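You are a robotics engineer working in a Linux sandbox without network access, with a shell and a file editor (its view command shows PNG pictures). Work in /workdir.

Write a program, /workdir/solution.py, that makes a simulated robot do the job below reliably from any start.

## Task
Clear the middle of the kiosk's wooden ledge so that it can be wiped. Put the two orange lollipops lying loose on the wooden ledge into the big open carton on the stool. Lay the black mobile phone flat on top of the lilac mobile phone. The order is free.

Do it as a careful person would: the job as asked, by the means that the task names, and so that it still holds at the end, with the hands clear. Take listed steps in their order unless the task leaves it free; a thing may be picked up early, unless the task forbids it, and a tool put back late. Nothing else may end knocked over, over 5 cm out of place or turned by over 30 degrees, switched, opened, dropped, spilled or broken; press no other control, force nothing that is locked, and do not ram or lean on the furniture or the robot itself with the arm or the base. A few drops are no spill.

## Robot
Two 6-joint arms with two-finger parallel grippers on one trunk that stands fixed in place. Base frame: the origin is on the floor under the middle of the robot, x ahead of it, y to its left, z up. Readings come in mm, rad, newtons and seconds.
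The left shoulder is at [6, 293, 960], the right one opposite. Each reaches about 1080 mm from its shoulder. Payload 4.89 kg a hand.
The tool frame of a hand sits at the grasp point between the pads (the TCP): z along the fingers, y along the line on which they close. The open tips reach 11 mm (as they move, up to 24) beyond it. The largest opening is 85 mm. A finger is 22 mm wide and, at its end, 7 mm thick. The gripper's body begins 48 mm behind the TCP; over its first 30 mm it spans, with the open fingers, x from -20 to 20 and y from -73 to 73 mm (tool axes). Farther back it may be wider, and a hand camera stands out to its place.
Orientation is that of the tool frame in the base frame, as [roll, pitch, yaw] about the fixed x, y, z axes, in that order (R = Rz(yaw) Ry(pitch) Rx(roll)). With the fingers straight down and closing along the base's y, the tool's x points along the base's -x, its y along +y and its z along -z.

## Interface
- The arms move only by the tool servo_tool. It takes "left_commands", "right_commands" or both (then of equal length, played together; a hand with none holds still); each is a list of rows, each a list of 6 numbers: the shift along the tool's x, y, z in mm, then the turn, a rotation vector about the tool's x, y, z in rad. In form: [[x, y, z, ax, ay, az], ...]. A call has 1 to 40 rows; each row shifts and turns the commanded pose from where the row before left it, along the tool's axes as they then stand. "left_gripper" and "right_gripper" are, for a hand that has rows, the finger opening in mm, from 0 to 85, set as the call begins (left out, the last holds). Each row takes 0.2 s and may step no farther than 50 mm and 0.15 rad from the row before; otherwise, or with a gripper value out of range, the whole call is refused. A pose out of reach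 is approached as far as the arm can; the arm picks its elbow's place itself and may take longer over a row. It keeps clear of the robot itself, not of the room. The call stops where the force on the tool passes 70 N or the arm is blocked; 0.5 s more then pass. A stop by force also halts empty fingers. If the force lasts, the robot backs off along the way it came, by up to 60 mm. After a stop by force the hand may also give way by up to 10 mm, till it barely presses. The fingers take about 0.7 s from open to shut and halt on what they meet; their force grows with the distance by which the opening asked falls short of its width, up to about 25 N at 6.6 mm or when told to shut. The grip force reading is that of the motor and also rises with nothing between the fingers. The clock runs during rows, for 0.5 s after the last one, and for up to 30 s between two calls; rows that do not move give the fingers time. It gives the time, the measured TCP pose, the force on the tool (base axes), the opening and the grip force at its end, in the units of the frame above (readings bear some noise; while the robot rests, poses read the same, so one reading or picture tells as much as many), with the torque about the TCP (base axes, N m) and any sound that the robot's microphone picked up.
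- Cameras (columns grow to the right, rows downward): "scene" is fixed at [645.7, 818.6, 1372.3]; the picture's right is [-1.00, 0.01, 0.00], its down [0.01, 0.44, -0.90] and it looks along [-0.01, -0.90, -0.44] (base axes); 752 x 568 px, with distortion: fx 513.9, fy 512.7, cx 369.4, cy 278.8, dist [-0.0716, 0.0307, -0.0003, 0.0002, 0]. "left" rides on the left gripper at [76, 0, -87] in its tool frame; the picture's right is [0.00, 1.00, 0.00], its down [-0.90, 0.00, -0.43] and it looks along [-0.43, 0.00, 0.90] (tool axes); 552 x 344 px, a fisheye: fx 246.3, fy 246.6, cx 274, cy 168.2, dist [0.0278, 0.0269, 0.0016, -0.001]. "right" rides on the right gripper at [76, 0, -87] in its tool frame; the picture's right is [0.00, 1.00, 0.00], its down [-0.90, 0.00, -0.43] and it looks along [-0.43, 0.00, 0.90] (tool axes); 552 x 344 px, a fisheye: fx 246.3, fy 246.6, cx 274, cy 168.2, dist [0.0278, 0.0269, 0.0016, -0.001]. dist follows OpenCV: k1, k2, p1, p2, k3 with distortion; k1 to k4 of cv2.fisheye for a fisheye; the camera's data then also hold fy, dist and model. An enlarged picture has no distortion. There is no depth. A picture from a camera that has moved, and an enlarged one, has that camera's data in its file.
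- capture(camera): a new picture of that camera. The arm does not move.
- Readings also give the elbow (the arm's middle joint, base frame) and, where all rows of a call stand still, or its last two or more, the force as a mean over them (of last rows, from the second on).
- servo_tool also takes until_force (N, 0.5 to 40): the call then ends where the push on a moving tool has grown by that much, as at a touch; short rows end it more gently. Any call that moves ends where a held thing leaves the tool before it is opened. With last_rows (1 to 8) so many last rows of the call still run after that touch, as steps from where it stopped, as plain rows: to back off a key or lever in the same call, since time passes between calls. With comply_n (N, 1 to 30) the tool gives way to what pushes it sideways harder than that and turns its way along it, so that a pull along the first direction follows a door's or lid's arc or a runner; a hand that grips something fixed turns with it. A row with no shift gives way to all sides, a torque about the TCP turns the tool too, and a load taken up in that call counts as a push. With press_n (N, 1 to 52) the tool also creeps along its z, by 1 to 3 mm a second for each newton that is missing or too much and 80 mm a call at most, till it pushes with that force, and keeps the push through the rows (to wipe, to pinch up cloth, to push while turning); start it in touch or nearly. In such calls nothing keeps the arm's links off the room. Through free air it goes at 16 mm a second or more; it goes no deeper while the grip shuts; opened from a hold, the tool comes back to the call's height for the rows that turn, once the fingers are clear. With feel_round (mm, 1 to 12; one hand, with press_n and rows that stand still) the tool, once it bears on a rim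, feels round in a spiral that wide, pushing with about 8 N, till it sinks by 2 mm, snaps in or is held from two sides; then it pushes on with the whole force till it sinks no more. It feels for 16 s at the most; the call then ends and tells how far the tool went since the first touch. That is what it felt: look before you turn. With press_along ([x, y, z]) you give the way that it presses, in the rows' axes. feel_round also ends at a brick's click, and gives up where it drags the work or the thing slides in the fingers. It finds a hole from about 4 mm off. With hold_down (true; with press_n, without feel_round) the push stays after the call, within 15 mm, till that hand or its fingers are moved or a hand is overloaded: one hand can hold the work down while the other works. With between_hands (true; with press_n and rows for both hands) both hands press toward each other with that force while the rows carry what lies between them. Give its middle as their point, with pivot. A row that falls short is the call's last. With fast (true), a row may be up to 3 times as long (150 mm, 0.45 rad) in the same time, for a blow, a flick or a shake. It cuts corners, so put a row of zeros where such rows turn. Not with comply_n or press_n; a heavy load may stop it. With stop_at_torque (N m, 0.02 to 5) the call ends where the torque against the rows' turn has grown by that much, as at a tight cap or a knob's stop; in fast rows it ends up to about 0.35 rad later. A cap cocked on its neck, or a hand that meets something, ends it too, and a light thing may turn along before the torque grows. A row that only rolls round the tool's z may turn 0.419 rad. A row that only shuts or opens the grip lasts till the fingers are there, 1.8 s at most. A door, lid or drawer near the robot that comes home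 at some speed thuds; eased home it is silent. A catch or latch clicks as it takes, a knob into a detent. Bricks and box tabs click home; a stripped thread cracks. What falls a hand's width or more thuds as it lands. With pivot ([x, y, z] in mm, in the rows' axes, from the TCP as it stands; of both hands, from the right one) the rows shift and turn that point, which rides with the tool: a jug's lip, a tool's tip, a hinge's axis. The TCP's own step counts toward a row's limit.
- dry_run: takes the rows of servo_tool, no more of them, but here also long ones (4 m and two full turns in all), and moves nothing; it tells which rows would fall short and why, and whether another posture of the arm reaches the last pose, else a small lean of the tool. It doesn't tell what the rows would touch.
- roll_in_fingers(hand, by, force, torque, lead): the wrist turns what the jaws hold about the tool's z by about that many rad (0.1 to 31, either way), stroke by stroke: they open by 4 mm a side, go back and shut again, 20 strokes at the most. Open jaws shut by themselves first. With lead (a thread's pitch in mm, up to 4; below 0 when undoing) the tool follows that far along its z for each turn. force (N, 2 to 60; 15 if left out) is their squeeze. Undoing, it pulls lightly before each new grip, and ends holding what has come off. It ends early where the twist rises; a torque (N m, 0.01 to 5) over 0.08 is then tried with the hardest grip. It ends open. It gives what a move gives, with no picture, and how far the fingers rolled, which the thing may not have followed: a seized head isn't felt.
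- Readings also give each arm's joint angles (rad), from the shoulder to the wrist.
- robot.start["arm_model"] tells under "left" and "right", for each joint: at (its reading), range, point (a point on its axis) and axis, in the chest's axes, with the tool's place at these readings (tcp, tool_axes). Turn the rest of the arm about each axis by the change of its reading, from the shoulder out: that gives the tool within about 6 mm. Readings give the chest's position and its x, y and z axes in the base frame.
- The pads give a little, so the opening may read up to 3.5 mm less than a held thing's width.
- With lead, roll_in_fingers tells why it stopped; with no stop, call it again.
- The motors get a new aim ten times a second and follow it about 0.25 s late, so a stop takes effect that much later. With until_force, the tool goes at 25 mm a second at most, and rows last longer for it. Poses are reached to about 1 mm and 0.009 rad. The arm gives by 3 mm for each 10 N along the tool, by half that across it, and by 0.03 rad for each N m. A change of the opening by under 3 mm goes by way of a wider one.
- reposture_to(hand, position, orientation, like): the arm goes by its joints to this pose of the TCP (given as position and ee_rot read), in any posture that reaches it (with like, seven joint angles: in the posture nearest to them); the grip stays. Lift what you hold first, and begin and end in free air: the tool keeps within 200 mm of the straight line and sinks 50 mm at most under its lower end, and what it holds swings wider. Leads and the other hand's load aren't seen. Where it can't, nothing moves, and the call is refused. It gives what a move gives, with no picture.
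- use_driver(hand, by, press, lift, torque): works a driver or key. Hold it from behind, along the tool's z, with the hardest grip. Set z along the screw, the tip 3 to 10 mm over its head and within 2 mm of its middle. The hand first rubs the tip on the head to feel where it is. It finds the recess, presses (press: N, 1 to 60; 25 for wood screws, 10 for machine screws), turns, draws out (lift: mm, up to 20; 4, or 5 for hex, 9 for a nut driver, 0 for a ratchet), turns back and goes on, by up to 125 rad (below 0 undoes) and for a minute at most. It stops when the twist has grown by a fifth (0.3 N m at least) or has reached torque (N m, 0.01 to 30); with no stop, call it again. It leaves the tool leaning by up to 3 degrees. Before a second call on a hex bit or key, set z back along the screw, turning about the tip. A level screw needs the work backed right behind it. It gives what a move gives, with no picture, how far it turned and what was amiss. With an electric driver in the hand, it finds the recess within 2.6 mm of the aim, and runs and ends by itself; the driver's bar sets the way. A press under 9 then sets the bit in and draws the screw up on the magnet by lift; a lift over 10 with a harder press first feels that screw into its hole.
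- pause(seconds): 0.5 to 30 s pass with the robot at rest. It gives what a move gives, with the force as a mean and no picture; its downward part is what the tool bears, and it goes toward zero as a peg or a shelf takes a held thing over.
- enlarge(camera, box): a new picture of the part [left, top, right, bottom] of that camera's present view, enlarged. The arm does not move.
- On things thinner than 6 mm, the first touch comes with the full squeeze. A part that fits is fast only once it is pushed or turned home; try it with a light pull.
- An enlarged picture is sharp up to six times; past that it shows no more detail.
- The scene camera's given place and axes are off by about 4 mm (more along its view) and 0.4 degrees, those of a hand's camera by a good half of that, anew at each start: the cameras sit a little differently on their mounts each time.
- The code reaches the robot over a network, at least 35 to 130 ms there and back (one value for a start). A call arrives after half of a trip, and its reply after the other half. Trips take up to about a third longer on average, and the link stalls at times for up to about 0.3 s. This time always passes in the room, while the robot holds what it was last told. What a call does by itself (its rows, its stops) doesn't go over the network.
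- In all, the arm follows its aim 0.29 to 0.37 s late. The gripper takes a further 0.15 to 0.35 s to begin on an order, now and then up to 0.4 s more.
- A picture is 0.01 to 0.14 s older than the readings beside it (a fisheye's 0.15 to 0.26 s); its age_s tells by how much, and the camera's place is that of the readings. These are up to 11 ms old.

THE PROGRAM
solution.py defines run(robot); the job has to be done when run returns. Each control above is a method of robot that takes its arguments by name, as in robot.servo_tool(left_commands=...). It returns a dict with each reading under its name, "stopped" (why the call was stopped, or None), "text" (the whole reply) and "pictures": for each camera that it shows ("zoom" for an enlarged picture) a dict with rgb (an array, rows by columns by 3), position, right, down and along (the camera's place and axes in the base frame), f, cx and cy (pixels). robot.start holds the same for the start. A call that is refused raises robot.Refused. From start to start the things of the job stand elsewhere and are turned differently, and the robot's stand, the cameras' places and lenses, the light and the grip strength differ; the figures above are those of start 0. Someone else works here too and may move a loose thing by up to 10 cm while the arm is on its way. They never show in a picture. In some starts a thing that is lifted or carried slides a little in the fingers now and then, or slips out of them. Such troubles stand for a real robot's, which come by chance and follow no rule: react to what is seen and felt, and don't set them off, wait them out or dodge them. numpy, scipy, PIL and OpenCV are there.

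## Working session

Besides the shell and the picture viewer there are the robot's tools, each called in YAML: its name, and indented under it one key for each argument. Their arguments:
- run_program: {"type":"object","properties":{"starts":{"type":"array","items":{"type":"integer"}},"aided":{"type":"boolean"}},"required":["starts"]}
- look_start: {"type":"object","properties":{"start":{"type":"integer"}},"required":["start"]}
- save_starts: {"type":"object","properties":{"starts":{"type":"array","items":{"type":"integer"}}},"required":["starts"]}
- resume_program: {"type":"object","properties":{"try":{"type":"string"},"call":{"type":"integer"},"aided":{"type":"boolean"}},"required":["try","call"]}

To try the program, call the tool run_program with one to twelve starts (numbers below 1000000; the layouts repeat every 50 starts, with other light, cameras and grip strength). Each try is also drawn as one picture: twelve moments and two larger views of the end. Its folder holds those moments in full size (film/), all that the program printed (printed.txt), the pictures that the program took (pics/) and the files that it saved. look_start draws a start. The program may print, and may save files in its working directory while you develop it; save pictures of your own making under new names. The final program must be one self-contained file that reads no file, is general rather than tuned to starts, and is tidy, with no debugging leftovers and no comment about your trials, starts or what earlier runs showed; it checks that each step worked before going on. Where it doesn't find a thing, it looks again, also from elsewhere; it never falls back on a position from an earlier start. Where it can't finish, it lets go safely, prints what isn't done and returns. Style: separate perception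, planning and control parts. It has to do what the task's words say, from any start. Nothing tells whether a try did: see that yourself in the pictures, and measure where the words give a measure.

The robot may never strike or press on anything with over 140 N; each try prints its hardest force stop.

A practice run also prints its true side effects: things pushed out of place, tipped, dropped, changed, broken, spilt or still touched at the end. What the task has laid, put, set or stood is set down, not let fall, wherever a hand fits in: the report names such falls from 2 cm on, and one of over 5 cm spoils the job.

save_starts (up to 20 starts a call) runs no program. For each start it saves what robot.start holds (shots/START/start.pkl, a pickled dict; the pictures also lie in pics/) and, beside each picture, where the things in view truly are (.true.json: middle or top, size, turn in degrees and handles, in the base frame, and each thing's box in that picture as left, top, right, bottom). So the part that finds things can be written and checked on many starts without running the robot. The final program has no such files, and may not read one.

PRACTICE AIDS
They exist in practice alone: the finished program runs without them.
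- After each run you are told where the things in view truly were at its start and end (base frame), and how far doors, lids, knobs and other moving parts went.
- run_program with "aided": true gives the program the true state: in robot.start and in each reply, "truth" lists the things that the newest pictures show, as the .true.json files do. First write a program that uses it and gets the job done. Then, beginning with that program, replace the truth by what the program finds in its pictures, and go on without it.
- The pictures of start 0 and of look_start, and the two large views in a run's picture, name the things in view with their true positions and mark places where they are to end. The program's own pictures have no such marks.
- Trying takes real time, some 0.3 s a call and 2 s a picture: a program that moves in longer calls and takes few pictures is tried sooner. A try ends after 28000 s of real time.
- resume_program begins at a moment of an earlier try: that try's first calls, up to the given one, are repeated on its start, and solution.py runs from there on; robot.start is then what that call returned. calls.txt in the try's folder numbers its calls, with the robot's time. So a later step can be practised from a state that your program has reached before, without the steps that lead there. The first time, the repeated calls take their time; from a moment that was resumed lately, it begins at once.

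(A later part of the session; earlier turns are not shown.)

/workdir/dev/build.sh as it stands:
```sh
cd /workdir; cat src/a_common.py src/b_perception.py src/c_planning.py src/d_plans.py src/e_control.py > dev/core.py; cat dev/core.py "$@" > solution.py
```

```bash
cd /workdir && cat src/e_control.py
```

```text
# ======================================================================================
# Control
# ======================================================================================

class Trouble(Exception):
    """A step did not work. The job lets go, looks again and tries anew."""


@dataclass
class Held:
    """A thing in the fingers: its outline as spheres in the tool frame, its width, and where it was taken."""
    spheres: np.ndarray
    width: float
    taken_at: Pose


class Hand:
    """Moves one arm and its gripper, and keeps their latest readings."""

    MAX_ROWS = 40
    TOUCH_FORCE = 4.0

    def __init__(self, robot, name):
        self.robot, self.name = robot, name
        self.arm = Arm(name, robot.start)
        self.held = None
        self._read(robot.start)
        self.aim = self.pose
        self.camera_offset = measure_camera_offset(robot.start["pictures"][name], self.pose, self.opening)

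    def _read(self, reply):
        self.pose = Pose(np.array(reply[f"{self.name}_position"], float),
                         Rotation.from_euler("xyz", reply[f"{self.name}_ee_rot"]).as_matrix())
        self.opening = float(np.clip(reply[f"{self.name}_grip_width"], 0, FULL_OPENING))

    def _check_grip(self):
        if self.held and self.opening < 0.6 * self.held.width:
            self.held = None
            raise Trouble("the held thing slipped out of the fingers")

    def follow(self, path, opening=None, **options):
        """Go through the poses, one a row. Gives why the hand stopped short, or None."""
        if opening is not None:
            options[f"{self.name}_gripper"] = float(opening)
        for first in range(0, len(path), self.MAX_ROWS):
            poses = Pose.joined([self.aim[None], path[first:first + self.MAX_ROWS]])
            back = np.swapaxes(poses.axes[:-1], 1, 2)
            rows = np.hstack([(back @ np.diff(poses.position, axis=0)[..., None])[..., 0],
                              Rotation.from_matrix(back @ poses.axes[1:]).as_rotvec()])
            reply = self.robot.servo_tool(**{f"{self.name}_commands": rows.tolist()}, **options)
            self._read(reply)
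            self._update_aim(poses[-1], reply["stopped"])
            if reply["stopped"] and self.held:
                self.rest()
            self._check_grip()
            if reply["stopped"]:
                return reply["stopped"]
        return None

    def _update_aim(self, ordered, stopped):
        """Rows go on from the commanded pose, which the hand only nearly reaches."""
        miss = self.pose.position - ordered.position
        twist = Rotation.from_matrix(ordered.axes.T @ self.pose.axes).as_rotvec()
        if stopped or length(miss) > 3.0 or length(twist) > 0.02:
            self.aim = self.pose
        else:
            self.aim = Pose(ordered.position + miss / 2, ordered.axes @ Rotation.from_rotvec(twist / 2).as_matrix())

    def _go(self, plan_path):
        """Follow a path to its end. A stop that only tells that something has left the fingers is no obstacle."""
        for _ in range(3):
            stopped = self.follow(plan_path())
            if not stopped:
                return
            if "left the tool" not in stopped:
                break
        raise Trouble(f"the {self.name} hand was {stopped}")

    def move(self, pose, step=25.0):
        """Go straight to the pose."""
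        self._go(lambda: straight_path(self.aim, pose, step))

    def rise(self, height, step=25.0):
        self.move(raised(self.arm, self.aim, height), step)

    def travel(self, pose, obstacles):
        """Go to the pose by a way that is free."""
        def free_path():
            legs = plan_route(self.arm, self.aim, pose, self.opening, obstacles, self.held and self.held.spheres)
            if legs is None:
                raise Trouble(f"no free way for the {self.name} hand")
            return Pose.joined([part for leg in legs for part in (leg, leg[-1:])])

        self._go(free_path)

    def lower(self, pose, beyond=4.0, force=TOUCH_FORCE, step=2.5):
        """Feel down toward the pose. Gives how far above it the hand touched, or None if it did not."""
        stopped = self.follow(straight_path(self.aim, pose.shifted(-beyond * UP), step), until_force=force)
        return self.pose.position[2] - pose.position[2] if stopped else None

    def set_fingers(self, opening):
        """Open or close the fingers and wait till they stand still."""
        if abs(self.opening - opening) < 2.0:
            return
        self.follow(self.aim[None], opening)
        for _ in range(4):
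            before = self.opening
            if abs(self.opening - opening) < 1.0:
                return
            self.rest()
            if abs(self.opening - before) < 0.6:
                return

    def release(self, opening, ease=1.5):
        """Let go of what has been set down, easing off first so that it does not spring away."""
        self.held = None
        self.rise(ease)
        self.set_fingers(min(opening, FULL_OPENING))

    def rest(self):
        self._read(self.robot.pause(seconds=0.5))
        self._check_grip()

    def look(self):
        """A picture taken once the arm has settled."""
        self.rest()
        picture = self.robot.capture(camera=self.name)["pictures"][self.name]
        view = View(picture, self.pose, self.opening, self.camera_offset)
        if self.held:
            view.hide(self.pose.to_base(sphere_outline(self.held.spheres)))
        return view


class Job:
    """The steps of the job, each checked before the next."""

    HOVER = 50.0
    MOST_STEPS = 14
    MOST_TROUBLES = 5

    def __init__(self, robot):
        self.troubles = (Trouble, robot.Refused)
        self.hands = {name: Hand(robot, name) for name in ("left", "right")}
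        self.hand = None             # the one at work; the other is parked
        self.scene = Scene()
        self.slid_from = []          # where the black phone lay before each stroke

    # ---- Getting about and looking ---------------------------------------------------

    def use(self, name):
        """Work with this hand, with the other one out of its way."""
        if self.hand is not self.hands[name]:
            self.hand = next(hand for hand in self.hands.values() if hand.name != name)
            self.park()
            self.hand = self.hands[name]

    def park(self):
        self.hand.travel(parking_pose(self.hand.arm, self.hand.aim), obstacles_of(self.scene))
        return True

    def views_from(self, places):
        """Look down from one place after the other, as far as the camera can get there."""
        hand = self.hand
        for place in places:
            obstacles = obstacles_of(self.scene)
            pose = plan_view(hand.arm, hand.aim, np.array(place, float), obstacles)
            if pose is not None:
                hand.travel(pose, obstacles)
                if not hand.held:
                    hand.set_fingers(FULL_OPENING)
                yield hand.look()

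    def locate_furniture(self):
        scene = self.scene
        self.use("left")
        places = (660, 50, 1330), (560, 120, 1360), (620, -40, 1300)
        scene.carton = next(filter(None, map(find_carton, self.views_from(places))), None)
        if scene.carton is None:
            raise Trouble("the carton was not found")
        places = at_height(scene.carton.centre + [(340, -40), (300, -120), (300, 60)], LEDGE_Z + 280)
        scene.ledge = next(filter(None, map(find_ledge, self.views_from(places))), None)
        if scene.ledge is None:
            raise Trouble("the ledge was not found")
        return True

    def survey_carton(self, enough):
        """Look into the carton, and from other places for as long as something is missing."""
        scene = self.scene
        spots = scene.carton.centre + turned([(130, 0), (60, 50), (150, -40), (-60, 0)], scene.carton.yaw)
        for view in self.views_from(at_height(spots, CARTON_RIM_Z + np.array([260, 190, 190, 190]))):
            scene.carton = refit_carton(view, scene.carton) or find_carton(view) or scene.carton
            scene.in_carton = find_lollipops(view, floor_grid(scene.carton), CARTON_FLOOR_Z)
            if enough():
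                return True
        return False

    def survey_ledge(self, middle, enough):
        """Look at the ledge this far from its right end, and from other places for as long as something is missing."""
        scene, ledge = self.scene, self.scene.ledge
        offsets = np.array([(50, 0, 260), (50, 110, 220), (50, -70, 220), (0, 40, 310)])
        for view in self.views_from(offsets + (ledge.front, ledge.right + middle, LEDGE_Z)):
            scene.lollipops = find_lollipops(view, ledge_grid(ledge), LEDGE_Z)
            scene.lilac = find_lilac_phone(view, ledge) or scene.lilac
            scene.black = find_black_phone(view, ledge, scene.lilac)
            if enough():
                return True
        return False

    # ---- Taking hold and letting go --------------------------------------------------

    def come_down(self, pose, opening, clear_above, in_place, tolerance=4.0):
        """Feel down to the pose, making sure before and after that the thing is still in place.

        Gives how far above the pose the fingers touched.
        """
        hand = self.hand
        hand.travel(raised(hand.arm, pose, self.HOVER), obstacles_of(self.scene))
        hand.set_fingers(opening)
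        if in_place(hand.look()):
            hand.move(raised(hand.arm, pose, clear_above + 8), step=12.0)
            touch = hand.lower(pose) or 0.0
            if touch > tolerance:
                raise Trouble("a finger came down on something")
            if in_place(hand.look()):
                return touch
        raise Trouble("the thing is no longer where it was seen")

    def take(self, grasp, height, outline, in_place):
        """Close the fingers on a thing of this height, with their tips just off the ledge."""
        hand = self.hand
        closing_reach = max(0.0, lowest_tip(grasp.pose.axes, grasp.opening) - lowest_tip(grasp.pose.axes, grasp.width))
        touch = self.come_down(grasp.pose.shifted(-(closing_reach + TIP_GAP) * UP), grasp.opening, height, in_place)
        hand.move(grasp.pose.shifted(touch * UP))
        hand.set_fingers(0.0)
        if not max(grasp.width - 6.0, grasp.width / 2) < hand.opening < grasp.width + 4.0:
            hand.set_fingers(grasp.opening)
            raise Trouble("the fingers did not close on the thing")
        hand.held = Held(at_height(hand.pose.to_tool(outline[:, :3]), outline[:, 3]), hand.opening, hand.aim)

    def let_go(self):
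        """Put back whatever is held, and lift the fingers clear."""
        hand = self.hand
        if hand.pose.position[2] < LEDGE_Z:
            hand.rise(CARTON_RIM_Z + 70 - hand.pose.position[2])
        if hand.held:
            hand.travel(raised(hand.arm, hand.held.taken_at, PHONE_LIFT), obstacles_of(self.scene))
            hand.lower(hand.held.taken_at)
            hand.release(hand.opening + RELEASE_GAP)
        if hand.pose.position[2] < LEDGE_Z + 60:
            hand.rise(30.0, step=10.0)

    # ---- Lollipops -------------------------------------------------------------------

    def lollipop_step(self):
        """Put one more lollipop into the carton. Gives True once both are seen to lie there."""
        def all_seen():
            return len(scene.lollipops) + len(scene.in_carton) >= LOLLIPOP_COUNT

        scene = self.scene
        self.use("left")
        self.survey_carton(lambda: True)
        if not (self.survey_ledge(370, all_seen) or scene.lollipops or self.survey_carton(all_seen)):
            raise Trouble("a lollipop is neither on the ledge nor in the carton")
        if not scene.lollipops:
            return True
        self.take_lollipop()
        self.lay_lollipop()
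        return False

    def take_lollipop(self):
        scene = self.scene
        for hand in self.hands.values():
            options = [(*plan_lollipop_grasp(hand.arm, hand.aim, one, scene), one) for one in scene.lollipops]
            _, grasp, lollipop = min(options, key=lambda option: option[0])
            if grasp is not None:
                self.use(hand.name)
                self.take(grasp, 2 * BALL_RADIUS, lollipop_spheres(lollipop),
                          lambda view: shows_lollipop(view, lollipop))
                scene.lollipops = [other for other in scene.lollipops if other is not lollipop]
                return
        raise Trouble("no hand can get at a lollipop")

    def lay_lollipop(self):
        hand, scene = self.hand, self.scene
        for _ in range(3):
            laying = plan_lollipop_laying(hand.arm, hand.aim, hand.opening, hand.held.spheres, scene)
            if laying is None:
                break
            above = laying.shifted((CARTON_RIM_Z - CARTON_FLOOR_Z + 40) * UP)
            hand.travel(above, obstacles_of(scene))
            if not carton_has_moved(hand.look(), scene.carton):
                touch = hand.lower(laying, beyond=-25.0, force=20.0, step=10.0) or hand.lower(laying, beyond=15.0)
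                if touch is not None and touch < 12.0:
                    hand.release(hand.opening + RELEASE_GAP)
                    hand.rise(30.0, step=10.0)
                    hand.move(above, step=32.0)
                    return
                hand.move(above, step=32.0)
            self.survey_carton(lambda: True)
        raise Trouble("the hand did not get down to the carton's floor")

    # ---- The phone -------------------------------------------------------------------

    def phone_step(self):
        """Slide or carry the black phone once. Gives True once it is seen to lie on the lilac one."""
        scene = self.scene
        self.use("right")
        if not self.survey_ledge(150, lambda: scene.black and scene.lilac):
            raise Trouble("a phone was not found")
        if lies_on(scene.black, scene.lilac):
            return True
        plan = plan_phone_step(self.hands["right"].arm, self.hands["left"].arm, scene, self.slid_from)
        if plan is None:
            raise Trouble("the black phone cannot be brought onto the lilac one")
        if isinstance(plan, Stroke):
            self.slide_phone(plan)
        else:
            self.carry_phone(*plan)
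        return False

    def slide_phone(self, stroke):
        self.use(stroke.arm.name)
        hand, phone = self.hand, self.scene.black
        propped = 2 * (phone.bottom - LEDGE_Z)
        touch = self.come_down(stroke.path[0], stroke.opening, propped, lambda view: shows_phone(view, phone),
                               tolerance=propped + 4.0)
        self.slid_from.append(phone)
        hand.follow(stroke.path[[0, 0, 0, *range(len(stroke.path)), -1]].shifted(touch * UP),
                    press_n=14.0, press_along=(-UP @ hand.aim.axes).tolist())
        hand.aim = hand.pose
        self.scene.black = None
        hand.rise(15.0, step=5.0)

    def carry_phone(self, grasp, laying):
        hand, scene, phone = self.hand, self.scene, self.scene.black
        self.take(grasp, PHONE_THICKNESS, phone_spheres(phone), lambda view: shows_phone(view, phone))
        scene.black = None
        hand.look()
        hand.rise(LEDGE_Z + PHONE_LIFT - phone.bottom, step=8.0)
        hand.travel(laying.pose.shifted((PHONE_LIFT - PHONE_THICKNESS) * UP), obstacles_of(scene))
        if lilac_phone_has_moved(hand.look(), scene.ledge, scene.lilac):
            raise Trouble("the lilac phone is no longer where it was seen")
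        touch = hand.lower(laying.pose, beyond=8.0, force=5.0)
        hand.look()
        if touch is None:
            raise Trouble("the lilac phone was not felt under the black one")
        hand.release(PHONE_RELEASE_OPENING, ease=0.3)
        hand.rise(35.0, step=7.0)

    # ---- The whole -------------------------------------------------------------------

    def persist(self, step):
        """Repeat the step till it says that it is done, letting go and starting anew after any trouble."""
        troubles = 0
        for _ in range(self.MOST_STEPS):
            try:
                if step():
                    return True
            except self.troubles as trouble:
                print(f"Setback: {trouble}")
                with suppress(*self.troubles):
                    self.let_go()
                troubles += 1
                if troubles == self.MOST_TROUBLES:
                    break
        return False

    def do(self):
        """Do the job, and give the list of what is not done."""
        undone = {"both orange lollipops are to lie in the carton": self.lollipop_step,
                  "the black phone is to lie on the lilac phone": self.phone_step}
        if self.persist(self.locate_furniture):
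            for _ in range(2):       # one part may have been in the way of the other
                undone = {part: step for part, step in undone.items() if not self.persist(step)}
        self.persist(self.park)
        return list(undone)


def run(robot):
    undone = Job(robot).do()
    print("Not done: " + "; ".join(undone) if undone else "Done: the middle of the ledge is clear.")
```

```bash
cd /workdir && cat dev/harness.py && cat dev/ed.py && cat dev/moves.py && cat dev/cart.py && ls runs && ls dev
```

```text
# ======================= practice harness (not part of the final program) ==============
import pickle as _pk, time as _tm, sys as _sys
_print=print; _TR=[]
def print(*a):
    t=' '.join(map(str,a)); _TR.append(t)
    if not t.startswith((' ','cpu')): _print(t)
_LOG=[]; _ST={'truth':[], 'known':{}}
class _Rec:
    def __init__(s,r): s._r=r; s.start=r.start; s.Refused=r.Refused
    def __getattr__(s,n):
        f=getattr(s._r,n)
        def g(**k):
            r=f(**k); _ST['n']=_ST.get('n',0)+1
            if n=='capture': _ST['truth']=r.get('truth') or []
            elif n=='servo_tool':
                h='left' if 'left_commands' in k else 'right'; _ST['h']=h
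                print('  #%d t%.1f %s rows%d'%(_ST['n'],r['clock'],h,len(k[h+'_commands'])),{a:b for a,b in k.items() if 'commands' not in a and a!='press_along'},r[h+'_position'],'w',r[h+'_grip_width'],'gf',r[h+'_gripper_force'],'F',r[h+'_contact_force'],(r['stopped'] or '')[11:70],[(a,r[a]) for a in r if 'reach' in a or 'sound' in a or 'heard' in a])
            elif n=='pause':
                x=[(a,r[a]) for a in r if 'sound' in a or 'heard' in a]
                if x: print('  #%d pause'%_ST['n'],x)
            return r
        return g
_look=Hand.look
def _look2(self):
    v=_look(self); v.truth=_ST['truth']; f=_sys._getframe(1); tag=f.f_code.co_name+'<'+f.f_back.f_code.co_name+'<'+f.f_back.f_back.f_code.co_name
    _LOG.append(dict(picture=dict(v.picture),position=self.pose.position,axes=self.pose.axes,opening=self.opening,truth=v.truth,tag=tag,load=self.held and self.held.spheres,call=_ST['n'],hand=self.name,camera_offset=self.camera_offset,found=[]))
    print(' LOOK',len(_LOG)-1,tag,[(t['name'][:3],*t.get('centre',t.get('top')),t.get('yaw'),t.get('tilt')) for t in v.truth if t['name']=='mobile phone' or (t['name']=='lollipop' and t['centre'][1]<380)])
    return v
Hand.look=_look2
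def _plain(x):
    if isinstance(x,(list,tuple)): return [_plain(a) for a in x]
    if isinstance(x,(Phone,Lollipop,Carton,Ledge)): return (type(x).__name__,dict(vars(x)))
    return x if isinstance(x,(bool,float,int,np.bool_,np.floating,type(None))) or (isinstance(x,np.ndarray) and x.size<400) else None
def _short(x):
    if isinstance(x,(list,tuple)): return '['+' '.join(map(_short,x))+']'
    if isinstance(x,(Phone,Lollipop,Carton)):
        d=list(vars(x).values()); return '(%.0f,%.0f,%.1f'%(*d[0],d[1]/DEG)+''.join(',%.0f'%a for a in d[2:])+')'
    return str(np.round(x,2) if isinstance(x,(np.ndarray,float)) else x)[:80]
def _wrap(n):
    f=globals()[n]
    def g(*a):
        _ST['d']=_ST.get('d',0)+1
        try: r=f(*a)
        finally: _ST['d']-=1
        if _ST['d']==0:
            print('   ',n,_short(r)); _LOG[-1]['found'].append((n,_plain(a[1:]),_plain(r)))
        return r
    globals()[n]=g
for _n in list(globals()):
    if _n.startswith(('find_','shows_','refit_','track_')) or _n.endswith('has_moved'): _wrap(_n)
_run=run
def run(robot):
    try: _run(_Rec(robot))
    finally: _pk.dump(_LOG,open('log.pkl','wb')); print('cpu',_tm.process_time()); open('trace.txt','w').write('\n'.join(_TR).replace('.0,',',').replace('.0)',')'))
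def sub(f,a,b):
    f='/workdir/src/'+{'a':'a_common.py','b':'b_perception.py','c':'c_planning.py','d':'d_plans.py','e':'e_control.py'}[f]
    s=open(f).read(); assert s.count(a)==1,(f,a,s.count(a)); open(f,'w').write(s.replace(a,b))
def cut(f,a,b,new):
    "replace from the start of a up to the start of b"
    f='/workdir/src/'+{'a':'a_common.py','b':'b_perception.py','c':'c_planning.py','d':'d_plans.py','e':'e_control.py'}[f]
    s=open(f).read(); assert s.count(a)==1,(f,a,s.count(a)); i=s.index(a); j=s.index(b,i) if b else len(s); open(f,'w').write(s[:i]+new+s[j:])
import sys,pickle,numpy as np,re
# print the looks at which the truth of phones / lollipops changed, and trouble lines
for r in sys.argv[1:]:
    print('==',r); last=None; prev=[]
    for l in open(f'runs/{r}/trace.txt'):
        l=l.rstrip()
        if l.startswith(' LOOK'):
            head,rest=l.split('[',1); now=set(eval('['+rest))
            if last is None: print(l); last=now
            else:
                new=[t for t in now-last if not any(t[0]==o[0] and max(abs(a-b) for a,b in zip(t[1:],o[1:]))<2 for o in last)]
                if new: print(head,'after',prev[-1].split()[0],new)
                last|=now
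        elif l.startswith('  #'):
            prev.append(l)
            if 'blocked' in l or 'reach' in l or 'passed' in l or 'thud' in l: print(l[:260])
        elif not l.startswith('   '): print(l[:200])
import sys; sys.path.insert(0,'dev'); import data,numpy as np
last={}
for e in data.looks(sys.argv[1:]):
    for t in e['truth']:
        if t['name'] in ('big carton','beige rag','blue wafer carton'):
            k=(e['run'],t['name'],'top' in t); p=np.array(t.get('centre',t.get('top')))
            if k in last and np.abs(p-last[k][0]).max()>2.5: print(e['run'],t['name'],last[k][1],'->',e['i'],e['tag'].split('<')[1],p-last[k][0])
            if k not in last or np.abs(p-last[k][0]).max()>2.5: last[k]=[p,e['i']]
            last[k][1]=e['i']
003_start0
004_start1
005_start5
006_start0
007_start1
007_start12
007_start14
007_start2
007_start3
007_start4
007_start5
007_start6
007_start7
007_start9
008_start4
009_start4
010_start9
011_start7
012_start7
013_start0
013_start9
014_start1
014_start10
014_start11
014_start6
014_start8
014_start9
015_start9
016_start9
017_start9
018_start12
018_start13
018_start14
018_start15
018_start16
018_start20
018_start27
018_start28
018_start6
018_start9
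019_start14
020_start14
a.jpg
b.jpg
base.py
build.sh
cam.py
cart.py
core.py
data.py
e_control_old.py
ed.py
harness.py
lg.py
moves.py
p1.py
p2.py
p3.py
probe.py
scenes0.jpg
scenes1.jpg
scenes2.jpg
scenes3.jpg
scenes4.jpg
sheet.py
stubs.py
summ.py
t1.py
t10.py
t11.py
t12.py
t13.py
t14.py
t15.py
t16.py
t2.py
t3.py
t4.py
t5.py
t6.py
t7.py
t8.py
t9.py
tr.sh
```

```bash
cd /workdir && sh dev/build.sh dev/harness.py && python -c "import solution" && cat dev/t5.py | head -50
```

```text
import sys,pickle,time,json; sys.path.insert(0,'dev')
exec(open('dev/core.py').read())
np.set_printoptions(suppress=True,precision=1,linewidth=200)
def scene_of(s):
    st=pickle.load(open(f'shots/{s}/start.pkl','rb')); R=Arm('right',st); L=Arm('left',st)
    t=json.load(open(f'shots/{s}/pics/000_scene.true.json'))['things']
    o=np.array(t[1]['top'][:2])-[634,36]
    ph=[Phone(np.array(x['centre'][:2]),wrapped((x['yaw']+90)*DEG,np.pi)) for x in t[3:5]]
    return R,L,o,Scene(Carton(np.array([547,20])+o,9.8*DEG),Ledge(850+o[0],-308+o[1]),ph[0],ph[1],[])
def play(R,L,o,sc,rng):
    t0=time.time(); vis=[]; out=f'{o} lilac({sc.lilac.centre[0]-o[0]:.0f},{sc.lilac.centre[1]-o[1]:.0f},{sc.lilac.yaw/DEG:.0f})'; ok=False
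    for k in range(8):
        out+=f' ({sc.black.centre[0]-o[0]:.0f},{sc.black.centre[1]-o[1]:.0f},{sc.black.yaw/DEG:.0f})'
        k=plan_phone_step(R,L,sc,vis)
        if k is None: out+=' FAIL'; break
        if not isinstance(k,Stroke): out+=f' TAKE lean{k[1].lean/DEG:.0f} {"A" if k[1].camera_ahead else "B"} cost{k[1].cost:.1f}'; ok=True; break
        vis.append(sc.black)
        a,b=k.path[0],k.path[-1]; turn=Rotation.from_matrix(b.axes@a.axes.T).as_rotvec()[2]
        c=b.to_base(a.to_tool(at_height(sc.black.centre,939))[None])[0,:2]
        out+=f' {k.arm.name[0]}{k.opening:.0f}/{np.degrees(np.arccos(-a.axes[2,2])):.0f}'
        sc.black=Phone(c+rng.normal(0,2,2),sc.black.yaw+turn*rng.uniform(.7,1))
    return ok,len(vis),out+f' t{time.time()-t0:.1f}'
if __name__=='__main__':
    rng=np.random.default_rng(0)
    for s in map(int,sys.argv[1:]): print(s,play(*scene_of(s),rng)[2],flush=True)
```

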